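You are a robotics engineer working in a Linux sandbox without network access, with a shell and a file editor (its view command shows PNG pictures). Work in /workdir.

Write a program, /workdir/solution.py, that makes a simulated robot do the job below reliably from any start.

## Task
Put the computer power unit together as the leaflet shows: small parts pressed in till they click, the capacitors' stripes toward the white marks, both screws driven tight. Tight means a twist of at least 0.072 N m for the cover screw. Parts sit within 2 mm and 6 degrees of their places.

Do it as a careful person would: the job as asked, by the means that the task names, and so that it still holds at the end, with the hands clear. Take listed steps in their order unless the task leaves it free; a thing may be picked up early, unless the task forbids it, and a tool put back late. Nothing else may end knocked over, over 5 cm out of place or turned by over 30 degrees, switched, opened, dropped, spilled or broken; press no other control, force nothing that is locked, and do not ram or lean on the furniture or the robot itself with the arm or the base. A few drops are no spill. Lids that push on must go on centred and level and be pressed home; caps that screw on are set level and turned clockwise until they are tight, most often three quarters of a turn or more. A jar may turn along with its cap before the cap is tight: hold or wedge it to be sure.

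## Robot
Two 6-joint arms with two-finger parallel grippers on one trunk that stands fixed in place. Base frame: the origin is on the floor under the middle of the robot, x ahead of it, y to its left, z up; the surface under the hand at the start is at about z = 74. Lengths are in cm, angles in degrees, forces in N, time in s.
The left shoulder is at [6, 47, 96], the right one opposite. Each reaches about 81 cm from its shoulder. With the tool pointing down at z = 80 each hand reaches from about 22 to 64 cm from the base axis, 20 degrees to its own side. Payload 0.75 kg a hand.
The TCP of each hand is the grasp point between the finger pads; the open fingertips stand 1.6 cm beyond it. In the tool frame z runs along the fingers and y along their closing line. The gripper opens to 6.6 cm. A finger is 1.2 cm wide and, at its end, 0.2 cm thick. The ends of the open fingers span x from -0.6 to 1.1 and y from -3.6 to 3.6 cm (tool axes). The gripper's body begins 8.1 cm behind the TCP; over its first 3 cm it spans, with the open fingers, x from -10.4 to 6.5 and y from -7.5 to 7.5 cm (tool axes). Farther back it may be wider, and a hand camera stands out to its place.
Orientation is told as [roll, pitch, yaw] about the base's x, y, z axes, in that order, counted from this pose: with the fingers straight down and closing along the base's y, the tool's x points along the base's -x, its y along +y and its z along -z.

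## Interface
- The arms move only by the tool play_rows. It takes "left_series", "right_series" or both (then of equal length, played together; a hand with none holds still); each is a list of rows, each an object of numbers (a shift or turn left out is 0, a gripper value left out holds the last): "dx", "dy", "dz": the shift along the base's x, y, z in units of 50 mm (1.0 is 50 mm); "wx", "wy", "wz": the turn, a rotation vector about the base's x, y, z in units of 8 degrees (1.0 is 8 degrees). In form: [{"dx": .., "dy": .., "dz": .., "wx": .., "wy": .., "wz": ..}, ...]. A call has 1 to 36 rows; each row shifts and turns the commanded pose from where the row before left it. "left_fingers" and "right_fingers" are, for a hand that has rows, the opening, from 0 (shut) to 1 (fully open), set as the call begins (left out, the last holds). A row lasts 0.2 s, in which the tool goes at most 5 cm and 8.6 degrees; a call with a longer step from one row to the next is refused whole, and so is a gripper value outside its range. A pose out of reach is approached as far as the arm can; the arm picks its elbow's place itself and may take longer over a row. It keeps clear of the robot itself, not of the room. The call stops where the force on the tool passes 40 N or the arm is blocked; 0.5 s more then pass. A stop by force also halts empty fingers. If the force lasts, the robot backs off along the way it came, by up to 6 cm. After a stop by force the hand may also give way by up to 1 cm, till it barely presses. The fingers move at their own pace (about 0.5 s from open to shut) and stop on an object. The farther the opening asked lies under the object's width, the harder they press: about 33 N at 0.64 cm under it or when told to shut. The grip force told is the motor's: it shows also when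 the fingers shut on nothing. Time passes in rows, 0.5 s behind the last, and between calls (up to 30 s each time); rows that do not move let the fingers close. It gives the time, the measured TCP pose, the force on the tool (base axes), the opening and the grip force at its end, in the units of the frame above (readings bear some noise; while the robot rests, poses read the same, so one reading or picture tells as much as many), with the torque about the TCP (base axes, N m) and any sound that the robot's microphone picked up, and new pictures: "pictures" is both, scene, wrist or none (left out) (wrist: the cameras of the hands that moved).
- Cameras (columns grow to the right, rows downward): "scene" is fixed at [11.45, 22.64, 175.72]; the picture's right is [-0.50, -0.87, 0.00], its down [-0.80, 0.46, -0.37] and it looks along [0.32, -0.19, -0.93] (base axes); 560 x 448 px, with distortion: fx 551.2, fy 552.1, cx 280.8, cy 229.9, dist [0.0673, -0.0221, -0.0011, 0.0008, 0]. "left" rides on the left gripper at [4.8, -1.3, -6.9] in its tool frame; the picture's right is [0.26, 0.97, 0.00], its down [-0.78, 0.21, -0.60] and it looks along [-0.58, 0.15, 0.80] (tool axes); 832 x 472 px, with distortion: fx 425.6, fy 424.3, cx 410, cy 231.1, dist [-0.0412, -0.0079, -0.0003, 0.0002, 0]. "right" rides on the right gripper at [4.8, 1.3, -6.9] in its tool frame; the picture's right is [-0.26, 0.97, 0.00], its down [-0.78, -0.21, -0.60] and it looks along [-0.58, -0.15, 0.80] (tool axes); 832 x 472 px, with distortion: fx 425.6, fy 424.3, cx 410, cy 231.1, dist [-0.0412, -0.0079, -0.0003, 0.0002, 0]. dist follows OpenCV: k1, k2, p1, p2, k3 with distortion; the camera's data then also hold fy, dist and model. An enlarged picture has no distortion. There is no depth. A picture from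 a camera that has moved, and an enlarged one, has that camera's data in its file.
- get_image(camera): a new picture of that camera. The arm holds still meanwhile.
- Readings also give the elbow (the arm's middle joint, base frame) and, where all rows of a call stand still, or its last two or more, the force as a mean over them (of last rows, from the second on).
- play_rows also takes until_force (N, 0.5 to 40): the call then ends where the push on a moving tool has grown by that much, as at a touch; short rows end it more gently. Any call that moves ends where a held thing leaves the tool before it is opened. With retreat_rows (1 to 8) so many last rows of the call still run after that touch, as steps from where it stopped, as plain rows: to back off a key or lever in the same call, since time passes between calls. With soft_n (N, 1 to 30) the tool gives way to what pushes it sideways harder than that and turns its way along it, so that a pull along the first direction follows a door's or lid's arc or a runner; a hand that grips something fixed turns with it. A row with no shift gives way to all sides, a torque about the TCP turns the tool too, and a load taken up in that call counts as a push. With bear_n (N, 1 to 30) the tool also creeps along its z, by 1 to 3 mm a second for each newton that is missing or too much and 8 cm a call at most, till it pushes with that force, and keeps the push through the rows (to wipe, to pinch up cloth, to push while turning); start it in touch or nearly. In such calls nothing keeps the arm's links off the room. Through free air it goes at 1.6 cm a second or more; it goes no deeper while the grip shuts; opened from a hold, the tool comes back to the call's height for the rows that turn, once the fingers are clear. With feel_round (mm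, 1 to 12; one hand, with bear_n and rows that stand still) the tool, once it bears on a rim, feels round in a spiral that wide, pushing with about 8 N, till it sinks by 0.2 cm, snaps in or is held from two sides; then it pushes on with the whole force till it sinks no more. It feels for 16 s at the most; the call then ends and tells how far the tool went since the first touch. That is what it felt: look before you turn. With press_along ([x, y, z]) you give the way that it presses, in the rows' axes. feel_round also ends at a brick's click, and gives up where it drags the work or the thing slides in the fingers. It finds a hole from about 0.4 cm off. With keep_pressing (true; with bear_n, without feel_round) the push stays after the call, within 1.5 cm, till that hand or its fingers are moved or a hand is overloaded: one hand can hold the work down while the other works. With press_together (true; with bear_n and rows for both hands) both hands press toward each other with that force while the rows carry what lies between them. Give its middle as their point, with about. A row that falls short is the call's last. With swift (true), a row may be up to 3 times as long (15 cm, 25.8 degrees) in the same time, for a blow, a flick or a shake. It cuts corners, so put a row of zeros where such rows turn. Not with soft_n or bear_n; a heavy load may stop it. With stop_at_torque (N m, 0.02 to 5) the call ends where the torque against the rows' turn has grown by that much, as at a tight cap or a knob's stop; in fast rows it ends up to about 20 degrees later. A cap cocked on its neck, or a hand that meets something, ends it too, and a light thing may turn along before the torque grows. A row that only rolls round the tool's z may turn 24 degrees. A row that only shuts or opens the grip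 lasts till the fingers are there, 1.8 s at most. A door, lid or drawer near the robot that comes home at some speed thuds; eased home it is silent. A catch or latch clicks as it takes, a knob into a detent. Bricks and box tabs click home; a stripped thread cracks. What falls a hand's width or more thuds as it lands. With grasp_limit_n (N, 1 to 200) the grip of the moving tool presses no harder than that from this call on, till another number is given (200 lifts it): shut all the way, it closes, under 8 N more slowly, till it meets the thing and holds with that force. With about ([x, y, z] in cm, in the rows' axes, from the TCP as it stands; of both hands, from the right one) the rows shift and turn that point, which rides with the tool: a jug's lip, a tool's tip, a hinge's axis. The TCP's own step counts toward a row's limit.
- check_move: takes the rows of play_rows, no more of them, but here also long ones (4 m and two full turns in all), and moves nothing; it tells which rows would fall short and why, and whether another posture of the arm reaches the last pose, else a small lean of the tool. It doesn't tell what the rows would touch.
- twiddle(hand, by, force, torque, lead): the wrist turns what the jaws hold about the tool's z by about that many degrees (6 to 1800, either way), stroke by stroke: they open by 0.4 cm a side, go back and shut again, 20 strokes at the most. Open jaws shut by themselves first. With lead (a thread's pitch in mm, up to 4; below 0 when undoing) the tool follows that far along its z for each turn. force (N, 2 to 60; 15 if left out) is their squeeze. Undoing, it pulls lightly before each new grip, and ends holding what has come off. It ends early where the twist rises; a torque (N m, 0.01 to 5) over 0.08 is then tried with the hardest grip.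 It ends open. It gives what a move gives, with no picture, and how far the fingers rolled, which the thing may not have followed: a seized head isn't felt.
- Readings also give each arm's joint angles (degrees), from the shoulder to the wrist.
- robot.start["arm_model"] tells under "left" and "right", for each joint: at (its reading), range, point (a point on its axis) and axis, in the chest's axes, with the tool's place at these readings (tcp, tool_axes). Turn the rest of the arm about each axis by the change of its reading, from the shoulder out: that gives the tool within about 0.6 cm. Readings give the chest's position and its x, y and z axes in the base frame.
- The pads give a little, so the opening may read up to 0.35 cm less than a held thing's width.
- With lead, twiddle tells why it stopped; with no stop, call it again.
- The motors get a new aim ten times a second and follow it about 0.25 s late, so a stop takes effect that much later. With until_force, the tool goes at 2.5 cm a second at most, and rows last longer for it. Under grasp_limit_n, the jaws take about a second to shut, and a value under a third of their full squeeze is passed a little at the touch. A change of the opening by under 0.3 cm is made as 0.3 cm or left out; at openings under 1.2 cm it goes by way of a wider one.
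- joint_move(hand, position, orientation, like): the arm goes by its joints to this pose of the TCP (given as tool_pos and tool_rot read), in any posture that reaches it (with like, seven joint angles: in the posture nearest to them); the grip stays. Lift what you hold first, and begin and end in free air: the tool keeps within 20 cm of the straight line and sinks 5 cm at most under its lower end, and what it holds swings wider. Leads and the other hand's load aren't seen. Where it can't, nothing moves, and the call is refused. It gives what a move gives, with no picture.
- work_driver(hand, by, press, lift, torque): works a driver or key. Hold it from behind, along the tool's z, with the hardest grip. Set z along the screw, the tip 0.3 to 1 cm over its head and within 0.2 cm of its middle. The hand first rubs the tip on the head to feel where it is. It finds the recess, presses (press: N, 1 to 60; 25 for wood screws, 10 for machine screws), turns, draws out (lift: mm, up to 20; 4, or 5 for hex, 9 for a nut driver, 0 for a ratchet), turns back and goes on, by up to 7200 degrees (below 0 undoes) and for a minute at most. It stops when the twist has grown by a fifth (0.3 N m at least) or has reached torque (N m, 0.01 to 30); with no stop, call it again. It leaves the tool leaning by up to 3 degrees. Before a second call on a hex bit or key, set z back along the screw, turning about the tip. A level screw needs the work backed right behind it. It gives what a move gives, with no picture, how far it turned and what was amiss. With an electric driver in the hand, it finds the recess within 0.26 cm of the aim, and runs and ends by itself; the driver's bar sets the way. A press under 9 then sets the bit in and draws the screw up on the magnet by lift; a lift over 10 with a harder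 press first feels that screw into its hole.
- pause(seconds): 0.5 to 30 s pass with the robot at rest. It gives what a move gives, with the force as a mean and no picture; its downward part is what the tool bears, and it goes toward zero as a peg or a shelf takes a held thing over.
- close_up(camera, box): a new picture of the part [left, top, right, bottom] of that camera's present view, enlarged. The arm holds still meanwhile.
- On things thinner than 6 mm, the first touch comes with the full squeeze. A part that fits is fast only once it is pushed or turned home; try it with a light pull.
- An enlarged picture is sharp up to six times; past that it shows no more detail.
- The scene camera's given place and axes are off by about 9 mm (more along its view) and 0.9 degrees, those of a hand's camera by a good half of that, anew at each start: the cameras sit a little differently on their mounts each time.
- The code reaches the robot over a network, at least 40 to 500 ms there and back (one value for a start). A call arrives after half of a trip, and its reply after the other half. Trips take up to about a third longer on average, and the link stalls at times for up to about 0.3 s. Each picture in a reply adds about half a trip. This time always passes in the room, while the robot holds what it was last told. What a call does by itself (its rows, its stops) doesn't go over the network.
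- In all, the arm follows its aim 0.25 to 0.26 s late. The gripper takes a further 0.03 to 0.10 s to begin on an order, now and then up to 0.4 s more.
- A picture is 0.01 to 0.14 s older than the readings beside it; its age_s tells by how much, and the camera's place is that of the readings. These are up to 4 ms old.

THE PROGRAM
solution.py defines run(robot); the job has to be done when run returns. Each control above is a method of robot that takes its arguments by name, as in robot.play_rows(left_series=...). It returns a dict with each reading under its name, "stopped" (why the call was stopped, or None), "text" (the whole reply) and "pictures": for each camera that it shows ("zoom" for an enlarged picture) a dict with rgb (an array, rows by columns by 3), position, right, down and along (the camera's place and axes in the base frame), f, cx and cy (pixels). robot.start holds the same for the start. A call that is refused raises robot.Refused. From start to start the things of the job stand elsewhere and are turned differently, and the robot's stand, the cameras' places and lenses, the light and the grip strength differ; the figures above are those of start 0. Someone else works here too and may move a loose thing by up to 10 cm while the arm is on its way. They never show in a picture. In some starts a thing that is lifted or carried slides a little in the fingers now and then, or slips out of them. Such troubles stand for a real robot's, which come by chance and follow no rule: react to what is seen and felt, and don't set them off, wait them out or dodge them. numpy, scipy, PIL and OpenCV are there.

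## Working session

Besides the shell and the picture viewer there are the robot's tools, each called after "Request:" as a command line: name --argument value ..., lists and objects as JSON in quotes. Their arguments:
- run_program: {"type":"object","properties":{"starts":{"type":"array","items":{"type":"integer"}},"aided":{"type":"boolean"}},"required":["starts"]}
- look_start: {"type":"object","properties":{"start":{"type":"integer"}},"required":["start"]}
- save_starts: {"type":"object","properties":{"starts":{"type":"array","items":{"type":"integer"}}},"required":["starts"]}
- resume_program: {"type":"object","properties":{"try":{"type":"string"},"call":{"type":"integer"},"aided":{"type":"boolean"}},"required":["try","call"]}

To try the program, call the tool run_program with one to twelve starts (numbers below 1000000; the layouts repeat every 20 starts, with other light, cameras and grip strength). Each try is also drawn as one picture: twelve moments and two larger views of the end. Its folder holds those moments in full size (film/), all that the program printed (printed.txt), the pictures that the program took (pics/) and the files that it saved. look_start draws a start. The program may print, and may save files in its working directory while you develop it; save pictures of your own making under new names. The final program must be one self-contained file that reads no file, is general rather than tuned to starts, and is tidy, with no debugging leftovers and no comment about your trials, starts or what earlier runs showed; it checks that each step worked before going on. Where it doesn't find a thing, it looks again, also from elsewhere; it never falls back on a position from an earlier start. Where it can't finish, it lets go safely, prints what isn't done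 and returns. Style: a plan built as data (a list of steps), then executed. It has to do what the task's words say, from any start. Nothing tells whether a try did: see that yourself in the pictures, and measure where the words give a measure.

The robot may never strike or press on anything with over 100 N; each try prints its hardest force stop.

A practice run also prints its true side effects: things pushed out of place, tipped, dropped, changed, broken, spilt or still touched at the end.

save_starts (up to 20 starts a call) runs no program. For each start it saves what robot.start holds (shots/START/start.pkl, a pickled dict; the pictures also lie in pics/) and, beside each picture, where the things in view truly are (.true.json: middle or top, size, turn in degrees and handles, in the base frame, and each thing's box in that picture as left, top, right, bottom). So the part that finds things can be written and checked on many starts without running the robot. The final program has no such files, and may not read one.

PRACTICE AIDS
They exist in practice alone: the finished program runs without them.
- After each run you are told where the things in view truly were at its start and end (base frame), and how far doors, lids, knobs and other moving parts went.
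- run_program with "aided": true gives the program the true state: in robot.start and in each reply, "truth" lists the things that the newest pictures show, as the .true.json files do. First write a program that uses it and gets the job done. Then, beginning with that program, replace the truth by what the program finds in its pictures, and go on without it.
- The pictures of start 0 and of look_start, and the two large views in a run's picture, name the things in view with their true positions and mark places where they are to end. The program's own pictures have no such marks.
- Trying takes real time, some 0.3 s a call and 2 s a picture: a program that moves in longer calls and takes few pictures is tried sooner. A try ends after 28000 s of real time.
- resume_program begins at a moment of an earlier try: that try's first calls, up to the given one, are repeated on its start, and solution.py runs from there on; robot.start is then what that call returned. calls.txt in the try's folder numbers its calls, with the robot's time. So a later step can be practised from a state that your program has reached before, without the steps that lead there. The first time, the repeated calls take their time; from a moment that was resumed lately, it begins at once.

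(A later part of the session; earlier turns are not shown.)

```bash
cd /workdir && cat src/g_scene.py src/i_grasp.py
```

```text
# ---------------------------------------------------------------- what is where

MESHES = {name: Mesh(solids) for name, solids in dict(
    bench=bench_solids(), case=case_solids(), board=board_solids(), fuse=fuse_solids(), choke=choke_solids(),
    card=card_solids(), capacitor=capacitor_solids(), fan=fan_solids(), cover=cover_solids(), screw=screw_solids(),
    driver=driver_solids(), finger=finger_solids(), finger2=mirrored(finger_solids()), knuckle=knuckle_solids(),
    knuckle2=mirrored(knuckle_solids())).items()}
LEAFLET = Mesh([solid for k in range(27) for solid in box((0.5 * k, 23), (-34, 34), (TABLE_LEVEL, k - 1), 'white')])
TRUNK = Mesh(box((-5, 17.2), (-62, 62), (70, 83.5), 'black'))
UNSEEN = Mesh(box((-15, 15), (-38, 42), (0, 9.3), 'black'))
ELBOW_ROOM = Mesh(post(0, 0, 8.0, (-8, 8), 'black'))
BENCH_HEIGHT = 75.2
TALL_PARTS = {'board', 'fan', 'cover'}

# Where the kit's holders keep their parts, and how closely.
HELD_READY = {
    'case': (pose((1, 0, 0)), (0.06, 0.06, 0.01, 0.05, 0.05, 0.5)),
    'board': (pose((6, 17.1, 1.36)), (0.1, 0.1, 0.03, 0.3, 0.3, 1)),
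    'fuse': (pose((-11.5, 17, 1.1)), (0.03, 0.05, 0.03, 1, 0.1, 1)),
    'card': (pose((-11.5, 26.5, 0.3)), (0.08, 0.05, 0.03, 1, 3, 2)),
    'driver': (pose((*DRIVER_STAND, 0)), (0.3, 0.3, 0.1, 3, 3, 0.1)),
}
LEAST_DOUBT = spread_of(0.01, 0.01, 0.01, 0.1, 0.1, 0.1)


def kind_of(name):
    return name.split()[0]


def finger_bodies(frame, opening, blind):
    return [Body(MESHES[name + suffix], frame, pose(sign * opening / 2 * Y), blind or name == 'knuckle')
            for name in ('finger', 'knuckle') for suffix, sign in (('', 1), ('2', -1))]


def locate_bench(views):
    """The pose of the work board in the base frame: the oblong that covers the most brown."""
    xs, ys = np.arange(-10, 110, 0.5), np.arange(-70, 80, 0.5)
    ground = np.stack(np.broadcast_arrays(xs[:, None], ys, BENCH_HEIGHT), -1)
    votes = np.zeros(ground.shape[:2], np.float32)
    for view in views:
        lit, hues = view.tones[..., 0] > 3.45, view.tones[..., 1:]
        hues = hues - np.median(hues[lit & (hues[..., 0] < np.median(hues[lit][:, 0]))], 0)
        brown = np.square((hues - (0.42, 0.04)) / (0.13, 0.05)).sum(-1) < 2.4
        pixels = view.project({'base': np.eye(4)}, ground)
        votes += look_up(np.float32(brown - 0.5 * (lit & (hues[..., 0] < 0.2))), pixels) * view.holds(pixels)
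    around = corners(*[np.arange(-45, 45.1, 0.5)] * 2, [0]).reshape(181, 181, 3)
    best = []
    for yaw in range(-12, 13, 2):
        outside = (np.abs(around @ turn(yaw * Z)[:, :2]) - (15, 38)).max(-1)
        shape = np.float32(2.0 * (outside < 0) - (outside < 4))
        _, score, _, (column, row) = cv2.minMaxLoc(cv2.filter2D(votes, -1, shape, borderType=cv2.BORDER_CONSTANT))
        best.append((score, xs[row], ys[column], yaw))
    _, x, y, yaw = max(best)
    return pose((x, y, BENCH_HEIGHT), turn(yaw * Z))


class Scene:
    """Beliefs about the parts, kept true by the pictures of the hand cameras."""

    def __init__(self, robot):
        self.robot = robot
        self.arms = {side: Arm(robot, side) for side in SIDES}
        self.beliefs = {name: Belief(name, 'world', place, spread_of(*doubt)) for name, (place, doubt) in HELD_READY.items()}
        self.taken_from = {name: place for name, (place, _) in HELD_READY.items()}
        self.last_seen, self.dropped, self.hold = {}, set(), None

    def pose_of(self, name):
        if name in self.beliefs:
            return self.pose_of(self.beliefs[name].parent) @ self.beliefs[name].mean
        return self.arms[name].tool() if name in self.arms else np.eye(4)

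    def poses(self):
        return {name: self.pose_of(name) for name in ['world', *self.arms, *self.beliefs]}

    def bodies(self, without=()):
        return [Body(MESHES['bench'], 'world')] + [
            Body(MESHES[kind_of(name)], name) for name in self.beliefs if name not in without]

    def put(self, name, parent, place, doubt):
        """Believe that a part lies at this place in the world and from now on rides on parent."""
        self.beliefs[name] = Belief(name, parent, inverse(self.pose_of(parent)) @ place, spread_of(*doubt))

    def forget(self, name):
        self.last_seen[name] = self.pose_of(name)
        del self.beliefs[name]

    def lose_track(self, name):
        """Forget a part that may have gone astray, so that it is searched for."""
        if not is_big(kind_of(name)) or self.beliefs[name].parent == 'world' and name != 'driver':
            self.forget(name)

    def loosen(self, name, spread):
        """Allow that a part has shifted since it was last seen."""
        self.beliefs[name] = self.beliefs[name]._replace(spread=self.beliefs[name].spread + spread)

    def terrain(self, arm, without=(), added=()):
        held = [name for name, belief in self.beliefs.items() if belief.parent in self.arms]
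        things = [(body.mesh, self.pose_of(body.frame)) for body in self.bodies([*held, *without])]
        leaflet_foot = max(16.5, *[carry(place, mesh.points)[:, 0].max() + 0.8 for mesh, place in things])
        things += [(LEAFLET, pose(leaflet_foot * X)), (TRUNK, arm.ends()[0])]
        things += [(UNSEEN, np.eye(4))] * bool(TALL_PARTS - set(self.beliefs))
        other = self.arms.get(self.beliefs['driver'].parent, arm)
        if other is not arm and 'driver' not in without:
            things += [(ELBOW_ROOM, pose(point)) for point in other.spine()]
        return Terrain([*things, *added])

    def view(self, arm, around=None):
        """A new picture from a hand's camera, enlarged to take in some points if they are given."""
        if around is None:
            picture = self.robot.get_image(camera=arm.side)['pictures'][arm.side]
        else:
            picture = self.robot.close_up(camera=arm.side, box=self.zoom_box(arm, around))['pictures']['zoom']
        arm.crept(arm.locate, camera_pose(picture) @ inverse(arm.told_mount))
        fingers = [body for hand in self.arms.values() for body in finger_bodies(hand.side, hand.gape(), True)]
        return View(picture, arm.side, arm.mount, fingers)

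    def zoom_box(self, arm, points):
        wide = self.robot.start['pictures'][arm.side]
        size = np.array(wide['rgb'].shape[1::-1])
        local = carry(inverse(arm.tool() @ arm.mount), points)
        pixels = wide['f'] * local[:, :2] / np.maximum(local[:, 2:], 2.0) + (wide['cx'], wide['cy'])
        low, high = np.clip(pixels.min(0), 0, size), np.clip(pixels.max(0), 0, size)
        half = size / 2 * np.clip(((high - low) / size).max(), 0.25, 1.0)
        middle = np.clip((low + high) / 2, half, size - half)
        return [int(value) for value in (*(middle - half), *(middle + half))]

    def fit(self, arm, views):
        return Fit(views, self.bodies(), self.poses(), [arm.belief(), *self.beliefs.values()])

    def adopt(self, arm, fit):
        arm.learn(fit.belief(arm.side))
        for name, old in self.beliefs.items():
            new = fit.belief(name, old.parent)
            self.beliefs[name] = new._replace(spread=new.spread + LEAST_DOUBT * (np.diag(new.spread) < 0.98 * np.diag(old.spread)))

    def look(self, arm, around=None, wide=True, focus=None, enough=0.55):
        """Bring the beliefs in line with new pictures: a wide one, and one enlarged around some points.

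        The part in focus is searched for more widely unless a large enough share of its edges is found.
        """
        views = [self.view(arm)] if wide else []
        if around is not None:
            views.append(self.view(arm, around))
        fit, doubt = self.fit(arm, views), arm.belief().spread
        if np.trace(doubt[:3, :3]) > 0.3**2:
            fit.search(arm.side, doubt, (8, 4))
        fit.refine(10, 6, 4)
        if not self.registered(fit):
            fit = self.fit(arm, views).search(arm.side, 9 * doubt, (8, 4)).refine(10, 6, 4)
        if focus and fit.support(focus)[0] < enough:
            axes = both(fit.poses[self.beliefs[focus].parent])
            slack = 16 * axes @ self.beliefs[focus].spread @ axes.T
            again = Fit(views, fit.bodies, fit.poses, fit.beliefs).search(focus, slack, (12, 6)).refine(8, 5, 4)
            fit = again if again.support(focus)[0] > fit.support(focus)[0] + 0.1 else fit
        if self.registered(fit):
            self.adopt(arm, fit)
        return fit

    @staticmethod
    def registered(fit):
        share, count = fit.support('world', *fit.riders('case'))
        return share > 0.5 or count < 40

    def outline_of(self, name, margin=0.0, place=None):
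        """The corners of a box around a part."""
        points = MESHES[kind_of(name)].points
        return carry(self.pose_of(name) if place is None else place, corners(*zip(points.min(0) - margin, points.max(0) + margin)))

    def calibrate_camera(self, arm):
        """Find where a camera sits on its hand from how the fingers show; returns a view with open fingers."""
        views = []
        for opening in (1.2, 2.6, 4.4, FULL_OPENING):
            arm.set_opening(opening)
            picture = self.robot.get_image(camera=arm.side)['pictures'][arm.side]
            views.append(View(picture, 'camera', np.eye(4), finger_bodies('hand', arm.opening, False)))
        belief = Belief('camera', 'hand', arm.mount, spread_of(0.5, 0.5, 0.5, 0.5, 0.5, 0.5))
        fit = Fit(views, [], {'hand': np.eye(4), 'camera': arm.mount}, [belief])
        fit.search('camera', belief.spread, (12, 6)).refine(20, 10, 6, 4)
        if fit.support()[0] < 0.6:
            raise Trouble(f'the {arm.side} camera does not show its fingers clearly')
        arm.mount = fit.poses['camera']
        return picture

    def register(self, arm, picture):
        """Find the work board in an arm's first picture, and with it the arm's place in the world."""
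        own = View(picture, 'base', arm.reading @ arm.mount)
        fixed = self.robot.get_image(camera='scene')['pictures']['scene']
        fixed = View(fixed, 'base', camera_pose(fixed))
        stands = [other.ends()[0] for other in self.arms.values() if other.errors.any()]
        stands += [inverse(locate_bench(views)) for views in ([own], [own, fixed], [fixed])]
        view, tries = View(picture, arm.side, arm.mount, finger_bodies(arm.side, arm.opening, True)), []
        for arm.stand in stands:
            fit = self.fit(arm, [view]).search(arm.side, arm.belief().spread, (16, 8, 4)).refine(12, 8, 5, 4)
            tries.append((fit.support()[0] * (fit.support()[1] > 150), arm.stand, fit))
            if tries[-1][0] > 0.7:
                break
        support, arm.stand, fit = max(tries, key=lambda entry: entry[0])
        if support < 0.58:
            raise Trouble(f'the {arm.side} camera does not show the work board')
        self.adopt(arm, fit)
        return fit
# ---------------------------------------------------------------- choosing grasps

# The fingers close on point along one of the axes, or turned from it by one of the skews about the way up.
# Their tips go one of the depths past it, with the pads off centre by one of the slides, and they lean
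# about the closing line by up to lean. They need a span between them, and end up a width apart.
# A bulky part blocks the camera's view unless the hand leans so that the camera looks down past it.
Grip = namedtuple('Grip', 'point axes width depths lean slides up skews bulky', defaults=((0.0,), Z, (0,), False))
Grasp = namedtuple('Grasp', 'tool point axis width span cost')
Move = namedtuple('Move', 'arm grasp target final')

BESIDE_STRIPE = [turn(angle * Z) @ Y for angle in (0, -15, 15, -30, 30, -45, 45)]
GRIPS = {
    'board': [Grip((-0.09, -0.64, 2.9), [X], 2.92, (0.7,), 45)],
    'fuse': [Grip((0, 0, 0), [turn(angle * Y) @ X for angle in (0, -10, 10, -20, 20)], 0.62, (0.45, 0.2), 30)],
    'choke': [Grip((0, 0, 1.95), [X], 2.66, (0.5, 0.25, 0.1), 45), Grip((0, 0, 2.75), [Y], 1.1, (1.05, 0.75, 0.5), 30)],
    'card': [Grip((0, 0, 3.7), [X], 0.52, (0.7, 0.14), 45)],
    'capacitor': [Grip((0, 0, 3.0), BESIDE_STRIPE, 2.14, (0.6, 0.35), 45)],
    'fan': [Grip((0, 0, 7.5), [Y], 2.52, (0.5, 0.25), 45)],
    'cover': [Grip((0, 0, 8.7), [X], 4.25, (0.65, 0.45), 37.5, bulky=True)],
    'screw': [Grip((0, 0, 1.33), [X], 0.9, (0.3, 0.2), 0, (0.0, -0.3, 0.3))],
}
PAD_MIDDLE, FINGER_END, LEAST_PLAY = 0.3, 1.6, 0.35
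FINGERTIP = np.array([PAD_MIDDLE, 0, FINGER_END])
STEEPEST_LEAN, RESTAGING, CRAMPED = 60, 2.5, 5.0
COVER_SEAT = (0, 0, 0.73)


def is_upright(place):
    return place[2, 2] > 0.9


def grips_on(kind, place, rough):
    """The grips on a part. One that lies can also be taken across and along, or roughly so."""
    grips, mesh, up = GRIPS[kind], MESHES[kind], place[2, :3]
    if is_upright(place):
        return grips
    across, along = unit(np.cross(up, Z)), unit(Z - up * up[2])
    points = surface_points(mesh, 2000)[0]
    near = points[np.abs(points[:, 2] - grips[0].point[2]) < 0.8]
    top = grips[0]._replace(axes=[across], width=np.ptp(near @ across), lean=STEEPEST_LEAN, up=up)
    ends = top._replace(point=mesh.middle, axes=[along], width=np.ptp(mesh.points @ along))
    if not rough:
        return [*grips, top, ends]
    spots = [top.point] + [(0, 0, 2.0), (0, 0, 0.9)] * (kind == 'capacitor')
    rolled = [turn(angle * along) @ across for angle in range(-21, 22, 7)]
    return [*(top._replace(point=spot, axes=rolled, depths=(0.35, 0.2, 0.05), skews=range(-40, 41, 8)) for spot in spots),
            ends._replace(depths=(0.1, -0.05, -0.2), slides=(-0.3, 0.0, 0.3))]


def grasps_of(kind, place, rough=False):
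    """Poses of the tool in a part's own axes."""
    grasps = []
    for grip in grips_on(kind, place, rough):
        leans = np.arange(-grip.lean, grip.lean + 1, 7.5)
        for axis, lean, sign, skew in itertools.product(grip.axes, leans, (1, -1), grip.skews):
            side, along = sign * axis, turn(lean * axis) @ unit(axis * (axis @ grip.up) - grip.up)
            rotation = turn(skew * grip.up) @ np.c_[np.cross(side, along), side, along]
            span = grip.width + MESHES[kind].radius * abs(skew) / 72
            for (rank, depth), slide in itertools.product(enumerate(grip.depths), grip.slides):
                tool = pose(grip.point - rotation @ (FINGERTIP + (slide, 0, -depth)), rotation)
                cost = 0.3 * rank + abs(slide) + (skew / 20)**2 + 16 * grip.bulky * max(-rotation[2, 0], 0)
                grasps.append(Grasp(tool, np.array(grip.point), side, grip.width, span, cost))
    return grasps


def grasp_costs(arm, terrain, places, grasps, lift):
    """How awkward each grasp is for a part at each of these places; infinite where it cannot be."""
    tools = places[:, None] @ np.array([grasp.tool for grasp in grasps])
    leans = np.degrees(np.arccos(np.clip(-tools[..., 2, 2], -1, 1)))
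    cost = (leans / 45)**4 + (leans / 60)**2 + (tools[..., 2, 1] / 0.4)**2
    cost[(leans > STEEPEST_LEAN + 5) | (np.abs(tools[..., 2, 1]) > 0.4)] = np.inf
    for tool in arm.failed_poses:
        cost[(np.abs(tools - tool)[..., :3].max((-1, -2)) < 0.1) & (np.abs(tools - tool)[..., 3].max(-1) < 1.5)] += 3
    spans = np.array([grasp.span for grasp in grasps]) + np.zeros(cost.shape)
    for span in np.unique(spans):
        rows, columns = np.nonzero(np.isfinite(cost) & (spans == span))
        for first in range(0, len(rows), 2000):
            mine = rows[first:first + 2000], columns[first:first + 2000]
            cost[mine] += stance_costs(arm, terrain, tools[mine], min(span + 2 * LEAST_PLAY, FULL_OPENING), lift)
    return cost


def stance_costs(arm, terrain, tools, opening, lift):
    """How awkward and how cramped each of a stack of tool poses is, to be held and to be lifted from."""
    joints = arm.joints_for(tools)
    cost = 0.5 * (strain(joints) + strain(arm.joints_for(tools + lift * np.outer(np.r_[Z, 0], (0, 0, 0, 1)))))
    outline = hand_outline(opening)
    fine = np.flatnonzero(np.isfinite(cost))
    cost[fine[terrain.forearm_clearance(arm, joints[fine]) < 0]] = np.inf
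    cramped = np.flatnonzero(np.isfinite(cost))
    for extra, penalty in ((2, 0.3), (1, 1.0), (0, 4.0), (-1, np.inf)):
        raised = outline - np.outer(outline[:, 3] == 0, (0, 0, 0.8 * (MARGINS[max(extra, 0)] - MARGINS[0]), 0))
        cramped = cramped[terrain.clearance(tools[cramped], raised, extra) < 0]
        cost[cramped] += penalty
    return cost


def steady_rests(kind, place):
    """The ways in which a part stays as it is set down: as it lies at a place, or stood up."""
    return [lying(kind, place[:3, :3])] * (not is_upright(place)) + [rest for rest in LOOSE[kind][1] if is_upright(rest)]


def staging_places(kind, terrain, rests):
    """Poses in which a part can be set down on free stretches of the bench."""
    free = cv2.distanceTransform(np.uint8(np.abs(terrain.heights) < 0.05), cv2.DIST_L2, 3) * terrain.CELL
    free, places = np.minimum(cv2.blur(free, (5, 5)), 4.5), []
    points = surface_points(MESHES[kind], 60)[0]
    while True:
        _, room, _, (column, row) = cv2.minMaxLoc(free)
        if room < 1.8:
            return np.array(places).reshape(-1, 4, 4)
        cv2.circle(free, (column, row), 55, 0, -1)
        spot = (*(terrain.CORNER + terrain.CELL * np.array([row, column])), 0)
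        for place in [pose(spot, turn(yaw * Z)) @ rest for rest in rests for yaw in range(0, 360, 20)]:
            if terrain.grown[(2, *terrain.cells(carry(place, points)))].max() < 0.8 * MARGINS[2] + 0.05:
                places.append(place)


def costs_for_both(scene, places, grasps, lift=3.0, **changes):
    """The costs of grasps for the left arm and, in further columns, for the right one."""
    return np.hstack([grasp_costs(arm, scene.terrain(arm, **changes), places, grasps, lift) for arm in scene.arms.values()])


def roomy_opening(grasp):
    """How far the fingers open for a grasp where nothing is in their way."""
    return min(1.3 * grasp.span + 1.3, FULL_OPENING)


def cheapest_move(scene, here, grasps, targets, ways, finals):
    """The cheapest of some ways, by target and grasp, that keeps the arm off the robot's body; None if there is none."""
    for _ in range(150):
        row, column = np.unravel_index(np.argmin(ways), ways.shape)
        arm, grasp = list(scene.arms.values())[column // len(grasps)], grasps[column % len(grasps)]
        if np.isinf(ways[row, column]):
            break
        if abs(arm.opening - roomy_opening(grasp)) > 0.3:
            arm.set_opening(roomy_opening(grasp))
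        if not arm.may_reach(arm.joints_for(here @ grasp.tool)):
            ways[:, column] = np.inf
        elif not arm.may_reach(arm.joints_for(targets[row] @ grasp.tool)):
            ways[row, column] = np.inf
        else:
            return Move(arm, grasp, targets[row], row < finals)
    return None


def plan_move(scene, name, goals, lift):
    """The first move on the cheapest way of a part to one of its goals, set down in between where need be."""
    def onward(place):
        return 0 if is_upright(place) or kind in ('screw', 'card') else np.inf

    kind, here = kind_of(name), scene.pose_of(name)
    grasps = grasps_of(kind, here)
    taking = np.tile([grasp.cost for grasp in grasps], len(SIDES))
    start = costs_for_both(scene, here[None], grasps)[0] + taking
    ends = costs_for_both(scene, goals, grasps, lift, without=[name], added=[(MESHES[kind], goals[0])])
    targets, ways = goals, start + ends + onward(here)
    if start.min() > CRAMPED and not is_upright(here):
        return None
    if ways.min() > start.min() + ends.min() + RESTAGING:
        places = staging_places(kind, scene.terrain(scene.arms['left'], [name]), steady_rests(kind, here))
        stops = costs_for_both(scene, places, grasps, without=[name])
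        stops += 0.01 * np.linalg.norm(places[:, :3, 3] - here[:3, 3], axis=1)[:, None]
        again = stops + taking + RESTAGING
        rest = direct = (again + ends.min(0)).min(1) + [onward(place) for place in places]
        for _ in range(2):
            rest = np.minimum(direct, (again + (stops + rest[:, None]).min(0, initial=np.inf)).min(1))
        targets, ways = np.vstack([goals, places]), np.vstack([ways, start + stops + rest[:, None]])
    return cheapest_move(scene, here, grasps, targets, ways, len(goals))


def plan_fetch(scene, name):
    """The easiest way just to take a part up, if there is one."""
    here = scene.pose_of(name)
    grasps = grasps_of(kind_of(name), here) + grasps_of(kind_of(name), here, True)
    ways = costs_for_both(scene, here[None], grasps) + np.tile([grasp.cost for grasp in grasps], len(SIDES))
    return cheapest_move(scene, here, grasps, [here], ways, 0)


def handiness(scene, name, places):
    """For each place, the cost of the easiest square grasp on a part there once the unit is shut."""
    shut = [(MESHES['cover'], scene.pose_of('case') @ pose(COVER_SEAT))]
    gone = [name, 'board', 'fan', 'cover']
    return np.array([costs_for_both(scene, place[None], grasps_of(kind_of(name), place), without=gone, added=shut).min()
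                     for place in places])
```

```bash
cd /workdir && cat src/h_search.py src/f_terrain.py
```

```text
# ---------------------------------------------------------------- finding loose parts


def lying(kind, rotation):
    """The pose in which a part rests on the bench, turned like this, with its middle over the origin."""
    points, middle = MESHES[kind].points @ rotation.T, rotation @ MESHES[kind].middle
    return pose((-middle[0], -middle[1], -points[:, 2].min()), rotation)


UPRIGHT = np.eye(3)
END_FOR_END = pose((0, 0, 4.0), turn(180 * X))
LETTERING = (-13.0, 0.8, 8.5)
# The paint that gives each loose part away, and the ways in which it can rest.
LOOSE = {
    'cover': ('slate', [lying('cover', UPRIGHT)]),
    'fan': ('black', [lying('fan', UPRIGHT)]),
    'capacitor': ('blue', [lying('capacitor', turn(-90 * Y)), lying('capacitor', UPRIGHT)]),
    'choke': ('copper', [lying('choke', turn(94 * X)), lying('choke', UPRIGHT)]),
    'screw': ('zinc', [lying('screw', turn(80 * X))]),
    'board': ('ochre', [lying('board', UPRIGHT)]),
    'fuse': ('ivory', [lying('fuse', UPRIGHT)]),
    'card': ('green', [lying('card', turn(-90 * Y))]),
}
TONE_WIDTHS = {'brown': (0.4, 0.1, 0.04), 'copper': (0.45, 0.35, 0.16), 'blue': (0.45, 0.25, 0.09),
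               'orange': (0.6, 0.3, 0.12), 'ochre': (0.6, 0.35, 0.15), 'black': (0.5, 0.11, 0.04), 'slate': (0.55, 0.11, 0.04)}
Sighting = namedtuple('Sighting', 'match area support edges belief')


def is_big(kind):
    return MESHES[kind].radius > 4


def past_edge(points):
    """How far outside the work board some points lie."""
    return (np.abs(points[..., :2]) - (15, 38)).max(-1)


def on_floor(points):
    """The spots under some points, on the work board or on the table beside it."""
    return points * (1, 1, 0) + np.multiply.outer(past_edge(points) > 0.3, TABLE_LEVEL * Z)


def has_paint(indices, *paints):
    return np.isin(indices, [list(PAINTS).index(paint) for paint in paints])


def widened(mask, size):
    return cv2.dilate(mask.astype(np.uint8), np.ones((size, size), np.uint8)) > 0


class Evidence:
    """How much better than the bare bench or table each paint explains the pixels of a view."""

    def __init__(self, drawing, poses):
        self.drawing, self.view, self.poses, self.maps = drawing, drawing.view, poses, {}
        ground = self.view.on_level(poses, np.indices(drawing.paint.shape)[::-1].transpose(1, 2, 0), 0.0)
        beyond = past_edge(ground)
        bench, brown = has_paint(drawing.paint, 'brown', 'line'), tones(PAINTS['brown'][:3])
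        table = has_paint(drawing.paint, 'table') & (beyond < 18) & (ground[..., 0] > -15)
        self.bare = ~widened(~(bench | table), 5) & ~widened(drawing.hidden, 15)
        reddish = np.abs(self.view.tones[..., 1] - 0.43) < 0.24
        self.tones = self.view.tones + brown - self.usual(self.view.tones, bench & reddish, brown + 0.2 * X)
        grey = self.usual(self.tones, table & (beyond < 5) & (self.tones[..., 0] > brown[0]), tones((175, 175, 170)))
        self.ground = np.where(bench, self.likelihood('brown'), self.likeness(grey, (0.25, 0.1, 0.04)))
        printed = (np.abs(ground[..., 0] - LETTERING[0]) < LETTERING[1]) & (np.abs(ground[..., 1]) < LETTERING[2])
        self.weights = np.float32(self.bare * np.where(printed, 0.4, 1.0))

    def among_things(self):
        """Let the things that are known count as ground too, where they look as drawn but for shading and shadows."""
        drawing, free = self.drawing, self.bare
        self.bare, drawn = ~widened(drawing.hidden, 15), tones(drawing.image())
        for paint in np.unique(drawing.paint):
            drawn[drawing.paint == paint] += self.usual(self.tones - drawn, drawing.paint == paint, 0.0)
        per_cm = self.view.f / np.percentile(drawing.depth[self.bare], 20)
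        shading = np.uint8(np.clip(128 + 100 * (self.tones - drawn), 0, 255))
        drawn += (cv2.medianBlur(shading, 1 + 2 * min(int(1.2 * per_cm), 100)) - np.float32(128)) / 100
        drawn[..., 0] = np.clip(self.tones[..., 0], drawn[..., 0] - 0.25, drawn[..., 0])
        plain = self.likeness(drawn, (0.1, 0.06, 0.04))
        for operation, size in ((cv2.MORPH_OPEN, 0.12), (cv2.MORPH_CLOSE, 0.25)):
            plain = cv2.morphologyEx(plain, operation, cv2.getStructuringElement(cv2.MORPH_ELLIPSE, (1 + 2 * int(size / 2 * per_cm),) * 2))
        self.ground = np.where(free, self.ground, plain + 1.5 * (plain > -1))
        self.weights, self.maps = np.where(free, self.weights, np.float32(0.8 * self.bare)), {}
        return self

    def usual(self, image, region, default):
        values = image[region & self.bare][::7]
        return np.median(values, 0) if len(values) > 70 else default

    def likeness(self, tone, widths):
        misses = (self.tones - tone) / np.float32(widths)
        return np.log(np.exp(-0.5 * np.einsum('ijk,ijk->ij', misses, misses)) + 0.03)

    def likelihood(self, paint):
        return self.likeness(tones(PAINTS[paint][:3]), TONE_WIDTHS.get(paint, (0.7, 0.13, 0.05)))

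    def of(self, paint):
        """From -1, where a pixel is surely bare, to 1, where it surely has this paint."""
        if paint not in self.maps:
            self.maps[paint] = np.float32(np.clip((self.likelihood(paint) - self.ground) / 2.5, -1, 1) * self.weights)
        return self.maps[paint]

    def hot_spots(self, kind, rest, count, margin):
        """Places on the bench or in a margin round it where a part's main paint shows, in patches rather than in thin lines."""
        mesh = MESHES[kind]
        height = carry(rest, mesh.middle)[2] * (1.2 if is_big(kind) else 1.0)
        xs, ys = np.arange(-16, 15 + margin, 0.1), np.arange(-38 - margin, 38 + margin, 0.1)
        ground = on_floor(corners(xs, ys, [0]).reshape(len(xs), -1, 3)) + height * Z
        pixels = self.view.project(self.poses, ground)
        seen = np.maximum(look_up(self.of(LOOSE[kind][0]), pixels), -0.2) * self.view.holds(pixels)
        patches = cv2.morphologyEx(seen, cv2.MORPH_OPEN, cv2.getStructuringElement(cv2.MORPH_ELLIPSE, (5, 5)))
        heat = cv2.GaussianBlur(0.3 * seen + 0.7 * patches, (0, 0), 3.4 * mesh.radius)
        spots = []
        for _ in range(count):
            _, peak, _, (column, row) = cv2.minMaxLoc(heat)
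            if peak > 0.08:
                spots.append(on_floor(ground[row, column]))
            cv2.circle(heat, (column, row), int(12 * mesh.radius), -1, -1)
        return spots

    def cover(self, kind, places):
        """For each of a stack of poses: how much of a part's outline has its paints, in square cm."""
        mesh = MESHES[kind]
        points, face, area = surface_points(mesh, 260)
        local = inverse(self.view.camera(self.poses)) @ places
        turned = np.swapaxes(local[:, :3, :3], 1, 2)
        points = points @ turned + local[:, None, :3, 3]
        facing = -np.einsum('ijk,ijk->ij', mesh.normals[face] @ turned, points) / np.linalg.norm(points, axis=2)
        pixels = self.view.pixels(points)
        facing *= self.view.holds(pixels) & (points[..., 2] < look_up(np.float32(self.drawing.depth), pixels) + 0.3)
        total = np.zeros(len(places))
        for paint in np.unique(mesh.paint[face]):
            mine = mesh.paint[face] == paint
            seen = look_up(self.of(list(PAINTS)[paint]), pixels[:, mine])
            total += area * (seen * np.maximum(facing[:, mine], 0)).sum(1)
        return total

    def best_place(self, kind, rest, spot, yaws):
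        """The pose near a spot in which a part best fills what shows there."""
        reach, yaws = 0.6 * MESHES[kind].radius, np.asarray(yaws, float)
        for sweep in (12.0, 4.0, 0.0):
            shifts = spot + corners(*[np.linspace(-reach, reach, 7)] * 2, [0])
            places = np.repeat([pose(rotation=turn(yaw * Z)) @ rest for yaw in yaws], len(shifts), 0)
            places[:, :3, 3] += np.tile(shifts, (len(yaws), 1))
            scores = self.cover(kind, places)
            best = int(np.argmax(scores))
            spot, reach = shifts[best % len(shifts)], reach / 3
            yaws = yaws[best // len(shifts)] + np.linspace(-sweep, sweep, 7)
        return places[best]

    def best_landing(self, kind, places, terrain):
        """The pose in which a part best fills what shows, of many that are strewn about these on the terrain."""
        mesh, random = MESHES[kind], np.random.default_rng(0)
        points, spread = surface_points(mesh, 80)[0], np.array([2.5, 2.5, 0.5, 25, 25, 25])
        for shrink in ((1, 1, 1, 0.6, 0.6, 0.6), (0.2, 0.2, 0.5, 0.6, 0.6, 0.6), 0.12, 0.06):
            before = np.repeat(places, 2400 // len(places), 0)
            steps, strewn = random.normal(size=(len(before), 6)) * spread * shrink, before.copy()
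            strewn[:, :3, :3] = Rotation.from_rotvec(steps[:, 3:], degrees=True).as_matrix() @ before[:, :3, :3]
            strewn[:, :3, 3] += steps[:, :3] + (before - strewn)[:, :3, :3] @ mesh.middle
            outlines = points @ np.swapaxes(strewn[:, :3, :3], 1, 2) + strewn[:, None, :3, 3]
            room = (outlines[..., 2] - terrain.heights[terrain.cells(outlines)]).min(1)
            strewn[:, 2, 3] += np.clip(room, -0.5, 0) - room
            places = strewn[np.argsort(-self.cover(kind, strewn))[:30]]
        return places[0]


def agreement(fit, evidence, name):
    """How well a part's paints show inside its outline and stop there (up to 1), and its area in square cm."""
    def mean(values, region):
        return values[region].sum() / max(evidence.weights[region].sum(), 1)

    drawing = next(drawing for drawing in fit.drawings if drawing.view is evidence.view)
    mine = drawing.owner == [body.frame for body in drawing.bodies].index(name)
    if not mine.any():
        return 0.0, 0.0
    shown = sum(evidence.of(list(PAINTS)[paint]) * (drawing.paint == paint) for paint in np.unique(drawing.paint[mine]))
    inside, outside = (cv2.distanceTransform(np.uint8(mask), cv2.DIST_L2, 3) * drawing.depth[mine].mean() / drawing.view.f
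                       for mask in (mine, ~mine))
    spill = mean(evidence.of(LOOSE[kind_of(name)][0]), (outside > 0.15) & (outside < 0.6))
    area = np.square(drawing.depth[mine & evidence.bare] / drawing.view.f).sum()
    return mean(shown, inside > 0.07) - max(spill + 0.45, 0), float(area)


def resting_doubt(kind):
    return (1, 1, 0.04, 0.3, 0.3, 8) if is_big(kind) else (0.3, 0.3, 0.06, 4, 4, 10)


def evidence_in(scene, view, without=()):
    poses = scene.poses()
    return Evidence(Drawing(view, scene.bodies(without), poses), poses)


def sighting_near(evidence, others, name, place, doubt, searching):
    """Fit a part to the picture, beginning at a pose that may be off by some doubt."""
    belief = Belief(name, 'world', place, spread_of(*doubt))
    fit = Fit([evidence.view], others + [Body(MESHES[kind_of(name)], name)], {**evidence.poses, name: place}, [belief])
    if searching:
        fit.search(name, belief.spread, (8, 4), 600).refine(8)
    fit.refine(5, 3)
    return Sighting(*agreement(fit, evidence, name), *fit.support(name), fit.belief(name))


def sighting_on_bench(scene, evidence, name, rest, spot):
    """The best way in which a part may rest on the bench near a spot."""
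    kind, others = kind_of(name), [body._replace(blind=body.frame != 'world') for body in scene.bodies([name])]
    places = [evidence.best_place(kind, rest, spot, yaws) for yaws in np.arange(0, 180 if kind == 'cover' else 360, 15).reshape(2, -1)]
    return max((sighting_near(evidence, others, name, place, resting_doubt(kind), is_big(kind)) for place in places), key=merit)


def merit(sighting):
    return sighting.match * sighting.area * sighting.support


def plausible(sighting, kind, strict):
    """Whether a sighting is worth a closer look or, if strict, can be believed. Print on the bench is much like a screw."""
    area, match, support, edges = (0.45, 0.75 if kind == 'screw' else 0.58, 0.66, 24) if strict else (0.2, 0.4, 0.5, 6)
    return (sighting.area > area * MESHES[kind].radius**2 * (0.5 if is_big(kind) else 1.0) and sighting.match > match
            and sighting.support > support and sighting.edges > edges)


def spot_part(scene, arm, view, name):
    """Look for a missing part in a view, and confirm it enlarged; tells whether it was found."""
    kind, evidence = kind_of(name), evidence_in(scene, view)
    rests, margin = LOOSE[kind][1], 7.0 if name in scene.dropped else 1.5
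    hunches = [sighting_on_bench(scene, evidence, name, rest, spot) for rest in rests
               for spot in evidence.hot_spots(kind, rest, 2 if is_big(kind) else 4, margin)]
    tried = []
    for hunch in sorted(hunches, key=merit, reverse=True):
        spot = on_floor(carry(hunch.belief.mean, MESHES[kind].middle))
        if not plausible(hunch, kind, False) or past_edge(spot) > margin + 0.5 or any(norm(spot - other) < 1.5 for other in tried):
            continue
        tried.append(spot)
        close = evidence_in(scene, scene.view(arm, scene.outline_of(name, 2.0, hunch.belief.mean)))
        best = max((sighting_on_bench(scene, close, name, rest, spot) for rest in rests), key=merit)
        if plausible(best, kind, True):
            scene.beliefs[name] = best.belief._replace(spread=best.belief.spread + spread_of(0.15, 0.15, 0.02, 0.5, 0.5, 1))
            return True
    return False


def rolled_level(place):
    """The pose of a part that is round about its y axis, rolled so that its x axis lies level."""
    across = unit(np.cross(place[:3, 1], Z))
    return pose(place[:3, 3], np.c_[across, place[:3, 1], np.cross(across, place[:3, 1])])


def spot_fallen(scene, views, terrain, name):
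    """Look in views from different sides for a part that has fallen, maybe onto other things; tells whether it was found."""
    kind, others, found = kind_of(name), scene.bodies(), []
    spot = carry(scene.last_seen[name], MESHES[kind].middle) * (1, 1, 0)
    for view in views:
        evidence = evidence_in(scene, view).among_things()
        starts = [(place, (0.6, 0.6, 0.3, 4, 4, 6)) for place in (scene.taken_from[name], scene.last_seen[name])]
        for rest, yaws in itertools.product(LOOSE[kind][1] * (not is_big(kind)), np.arange(0, 360, 15).reshape(3, -1)):
            places = np.array([pose(spot, turn(yaw * Z)) @ rest for yaw in yaws])
            starts.append((evidence.best_landing(kind, places, terrain), (0.3, 0.3, 0.4, 12, 12, 12)))
        for place, doubt in starts:
            hunch = sighting_near(evidence, others, name, place, doubt, True)
            if hunch.match > 0.1 and hunch.support > 0.5:
                belief = hunch.belief._replace(spread=spread_of(*doubt))
                fit = Fit(views, others + [Body(MESHES[kind], name)], {**evidence.poses, name: belief.mean}, [belief])
                share, count = fit.search(name, hunch.belief.spread, (6,), 600).refine(8, 5, 3).support(name)
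                found.append((share * count / (count + 5), fit.belief(name)))
    share, belief = max(found, key=lambda entry: entry[0], default=(0, None))
    if share > 0.55:
        place = rolled_level(belief.mean) if kind == 'fuse' else belief.mean
        scene.beliefs[name] = Belief(name, 'world', place, belief.spread + spread_of(0.08, 0.08, 0.08, 1, 1, 1))
    return share > 0.55


def facing_shown(scene, view, name):
    """The pose of a fan or capacitor, turned round where its marks say so; None if no marked face is in sight."""
    place = scene.pose_of(name)
    eye = carry(inverse(place), view.camera(scene.poses())[:3, 3]) - MESHES[kind_of(name)].middle
    circle = np.array([turn(angle * Z) @ -X for angle in range(0, 360, 4)])

    def shades(points):
        pixels = view.project(scene.poses(), carry(place, points))
        return look_up(view.tones, pixels) if view.holds(pixels, 3).all() else None

    if kind_of(name) == 'fan':
        hub = shades(0.8 * circle @ turn(90 * X) + (0, math.copysign(1.3, eye[1]), 4.05))
        if hub is None or abs(unit(eye)[1]) < 0.35:
            return None
        return place if (np.median(hub[:, 1]) > 0.6) == (eye[1] > 0) else place @ pose(rotation=turn(180 * Z))
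    if eye[2] < 0:
        place, eye = place @ END_FOR_END, eye * (1, -1, -1)
    rim, disc = shades(0.92 * circle + 4 * Z), shades(0.45 * circle + 4 * Z)
    if rim is None or unit(eye - 2 * Z)[2] < 0.35:
        return None
    pale = sum(np.roll(rim[:, 0] + 0.5 * rim[:, 1], k) for k in range(-5, 6)) / 11
    if pale.max() - np.median(pale) + np.median(disc[:, 1]) - np.median(rim[:, 1]) < 0.65:
        return place @ END_FOR_END
    return place @ pose(rotation=turn(4 * np.argmax(pale) * Z))
# ---------------------------------------------------------------- keeping clear

MARGINS = np.array([0.1, 0.2, 0.4, 0.8, 1.5, 2.5, 4.5])
TABLE_LEVEL = -1.2


def lattice(xs, ys, zs, spacing):
    """Points on the faces of a box."""
    axes = [np.linspace(a, b, int(math.ceil((b - a) / spacing)) + 1) for a, b in (xs, ys, zs)]
    points = corners(*axes)
    return points[((points == points.min(0)) | (points == points.max(0))).any(1)]


def finger_outline():
    """Points on the finger of the +y side, with the grade of margin that each needs."""
    points = []
    for z in (1.6, 1.25, 0.9, 0.45, 0.0, -0.6, -1.2, -2.0, -2.8, -3.6):
        part = (1.6 - z) / 5.2
        for x in np.linspace(-0.2 - 1.8 * part, 0.8 + 1.2 * part, 3 + int(3 * part)):
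            points += [(x, y, z, 0 if z > -0.1 else 1) for y in (0.5 * part, 0.16 + 2.25 * part)]
    knuckle = lattice((-2.8, 2.8), (0.55, 3.2), (-7.0, -4.5), 1.4)
    return np.vstack([points, np.c_[knuckle, np.full(len(knuckle), 2)]])


FINGER = finger_outline()
PALM = np.vstack([np.c_[points, np.full(len(points), grade)] for points, grade in (
    (lattice((-3.1, 3.1), (-7.5, 7.5), (-9.6, -7.2), 1.6), 3),
    (lattice((3.1, 6.5), (-2.6, 2.6), (-9.6, -6.9), 1.8), 3),
    (lattice((-2.1, 2.1), (-2.1, 2.1), (-2.3, 0), 1.5) @ turn(-25 * Y) + (-8.25, 0, -10.4), 3),
    (lattice((-3.0, 3.0), (-3.0, 3.0), (-22.0, -10.0), 3.0), 4))])


def hand_outline(opening):
    finger = FINGER + (0, opening / 2, 0, 0)
    return np.vstack([finger, finger * (1, -1, 1, 1), PALM])


def surface_points(mesh, count):
    """Points strewn evenly over a mesh, the face of each, and the area that each stands for."""
    a, b, c = (mesh.points[mesh.faces[:, k]] for k in range(3))
    areas = np.cumsum(np.linalg.norm(np.cross(b - a, c - a), axis=1) / 2)
    face = np.searchsorted(areas, (np.arange(count) + 0.5) / count * areas[-1])
    u, v = np.sqrt(np.arange(count) * 0.7549 % 1)[:, None], (np.arange(count) * 0.5698 % 1)[:, None]
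    return a[face] * (1 - u) + b[face] * u * (1 - v) + c[face] * u * v, face, areas[-1] / count


class Terrain:
    """How high things stand over each spot. What clears it may also rise straight up."""

    CELL, CORNER, SHAPE = 0.1, np.array([-40.0, -60.0]), (800, 1200)

    def __init__(self, things):
        heights = np.full(self.SHAPE, TABLE_LEVEL, np.float32)
        tops = np.vstack([carry(place, mesh.points)[mesh.faces[mesh.normals @ place[2, :3] > -0.01]]
                          for mesh, place in things])
        outlines = np.rint((tops[..., 1::-1] - self.CORNER[::-1]) / self.CELL * 16).astype(np.int32)
        levels = tops[..., 2].max(1)
        for k in np.argsort(levels):
            cv2.fillConvexPoly(heights, outlines[k], float(levels[k]), shift=4)
        self.heights, self.grown = heights, np.empty((len(MARGINS), *self.SHAPE), np.float32)
        reached = 0
        for grade, margin in enumerate(MARGINS):
            for reached in range(reached + 1, round(margin / self.CELL) + 1):
                shape = cv2.MORPH_CROSS if reached % 2 else cv2.MORPH_RECT
                heights = cv2.dilate(heights, cv2.getStructuringElement(shape, (3, 3)))
            self.grown[grade] = heights + 0.8 * margin

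    def cells(self, points):
        cells = np.clip((points[..., :2] - self.CORNER) / self.CELL + 0.5, 0, np.subtract(self.SHAPE, 1)).astype(int)
        return cells[..., 0], cells[..., 1]

    def room(self, points, grades):
        """How far each point lies over the terrain grown by the margin of its grade."""
        return points[..., 2] - self.grown[(np.clip(grades, 0, len(MARGINS) - 1), *self.cells(points))]

    def clearance(self, tools, outline, extra=0):
        """The least room of an outline, for each of a stack of poses."""
        points = outline[:, :3] @ np.swapaxes(tools[:, :3, :3], 1, 2) + tools[:, None, :3, 3]
        return self.room(points, outline[:, 3].astype(int) + extra).min(1)

    def forearm_clearance(self, arm, joints):
        swing, upper = np.radians(arm.kinematics.sense * joints[:, 0]), np.radians(joints[:, 1] + UPPER_ARM_BEND)
        lower = np.radians(joints[:, 1] + joints[:, 2])
        along = np.linspace(0.3, 1.0, 6) * FOREARM
        out = UPPER_ARM * np.sin(upper)[:, None] + np.sin(lower)[:, None] * along
        up = UPPER_ARM * np.cos(upper)[:, None] + np.cos(lower)[:, None] * along
        points = np.stack([out * np.cos(swing)[:, None], out * np.sin(swing)[:, None], up - 2.0], -1)
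        return self.room(carry(arm.ends()[0], points + arm.kinematics.shoulder), 6).min(1)

    def in_sight(self, eyes, target):
        """Whether the target can be seen from each of these places."""
        rays = eyes - target
        steps = np.arange(1.0, 20.0, 0.2)[:, None, None] * rays / np.linalg.norm(rays, axis=1, keepdims=True) + target
        return (steps[..., 2] > self.heights[self.cells(steps)]).all(0)


def strain(joints):
    """How awkward postures are; infinite where the arm cannot hold them or steer well."""
    with np.errstate(invalid='ignore'):
        slack = np.minimum(joints - JOINT_LOW, JOINT_HIGH - joints).min(-1)
        stretch = joints[..., 2] - UPPER_ARM_BEND
        usable = (slack > 3) & (stretch > 14) & (joints[..., 4] > 12)
        cost = (np.maximum(35 - stretch, 0) / 20)**2 + (np.maximum(30 - joints[..., 4], 0) / 18)**2
        cost += (np.maximum(15 - slack, 0) / 12)**2 + (joints[..., 3] / 150)**2
    return np.where(usable, cost, np.inf)


def eased(count):
    return (1 - np.cos(np.linspace(0, np.pi, count + 1)[1:])) / 2


def straight(arm, start, end, pace=1.0):
    """Joint angles along the straight line between two poses, a row apart."""
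    step = gap(start, end)
    count = int(1.6 * max(norm(step[:3]) / pace, norm(step[3:]) / (3 * pace))) + 1
    return arm.joints_for(np.array([nudged(start, step * part) for part in eased(count)]))


def arch(start, end, rise):
    """Joint angles from one posture to another, with the shoulder raised on the way."""
    count = int(1.6 * max(np.abs((end - start) * (2.2, 2.2, 1.5, 1, 1, 0.7)).max() / 9, rise / 3)) + 2
    parts = eased(count)
    path = start + parts[:, None] * (end - start)
    lift = rise * 2 * np.sqrt(parts * (1 - parts))
    path[:, 1] -= lift
    path[:, 4] = np.clip(path[:, 4] + lift * np.cos(np.radians(path[:, 3])), 5, JOINT_HIGH[4] - 3)
    return path


def way_to(arm, goal, terrain, outline):
    """Joint angles that lead to a pose: straight up, over everything, and straight down.

    Where the arm does not reach high enough for that, the hand leans as it rises.
    """
    def stairs(tool, margin, lean):
        lifts = np.array([0.0, 1.5, 3.0, 5.0, 7.0, 9.0, 12.0, 15.0, 18.0, 22.0])
        across = np.cross(Z, unit(tool[:3, 3] - carry(arm.ends()[0], arm.kinematics.shoulder)))
        tools = np.array([nudged(tool, lift * np.r_[Z, lean * across]) for lift in lifts])
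        joints = arm.joints_for(tools)
        fine = (joints[:, 2] > UPPER_ARM_BEND + 12) & (joints > JOINT_LOW).all(1) & (joints < JOINT_HIGH).all(1)
        fine = (fine | (lifts == 0)) & np.isfinite(joints).all(1) & (terrain.clearance(tools, outline, margin) > 0)
        return list(zip(lifts[fine], tools[fine], joints[fine]))[:3]

    start = arm.tool()
    for leans, (near, far) in itertools.product([(0, 0), (-0.7, 0), (0, -0.7)], [(2, 3), (2, 2), (1, 2), (1, 1), (0, 1), (0, 0)]):
        choices = [(up[0] + down[0] + 0.7 * rise, up, down, rise) for up in stairs(start, near, leans[0])
                   for down in stairs(goal, near, leans[1]) for rise in (0, 4, 8, 13, 19, 27)]
        for _, up, down, rise in sorted(choices, key=lambda choice: choice[0]):
            path = arch(up[2], down[2], rise)
            dense = np.linspace(np.vstack([up[2], path[:-1]]), path, 3, endpoint=False).reshape(-1, 6)
            tools = np.array([arm.tool(joints) for joints in dense])
            away = np.minimum(*[np.linalg.norm(tools[:, :3, 3] - end[1][:3, 3], axis=1) for end in (up, down)]) > 4
            if (terrain.clearance(tools, outline, near).min() > -0.1 and terrain.forearm_clearance(arm, dense).min() > 0
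                    and (terrain.clearance(tools, outline, far)[away] > 0).all()):
                return [*(straight(arm, start, up[1]) if up[0] else ()), *path,
                        *(straight(arm, down[1], goal) if down[0] else ())]
    return None
```

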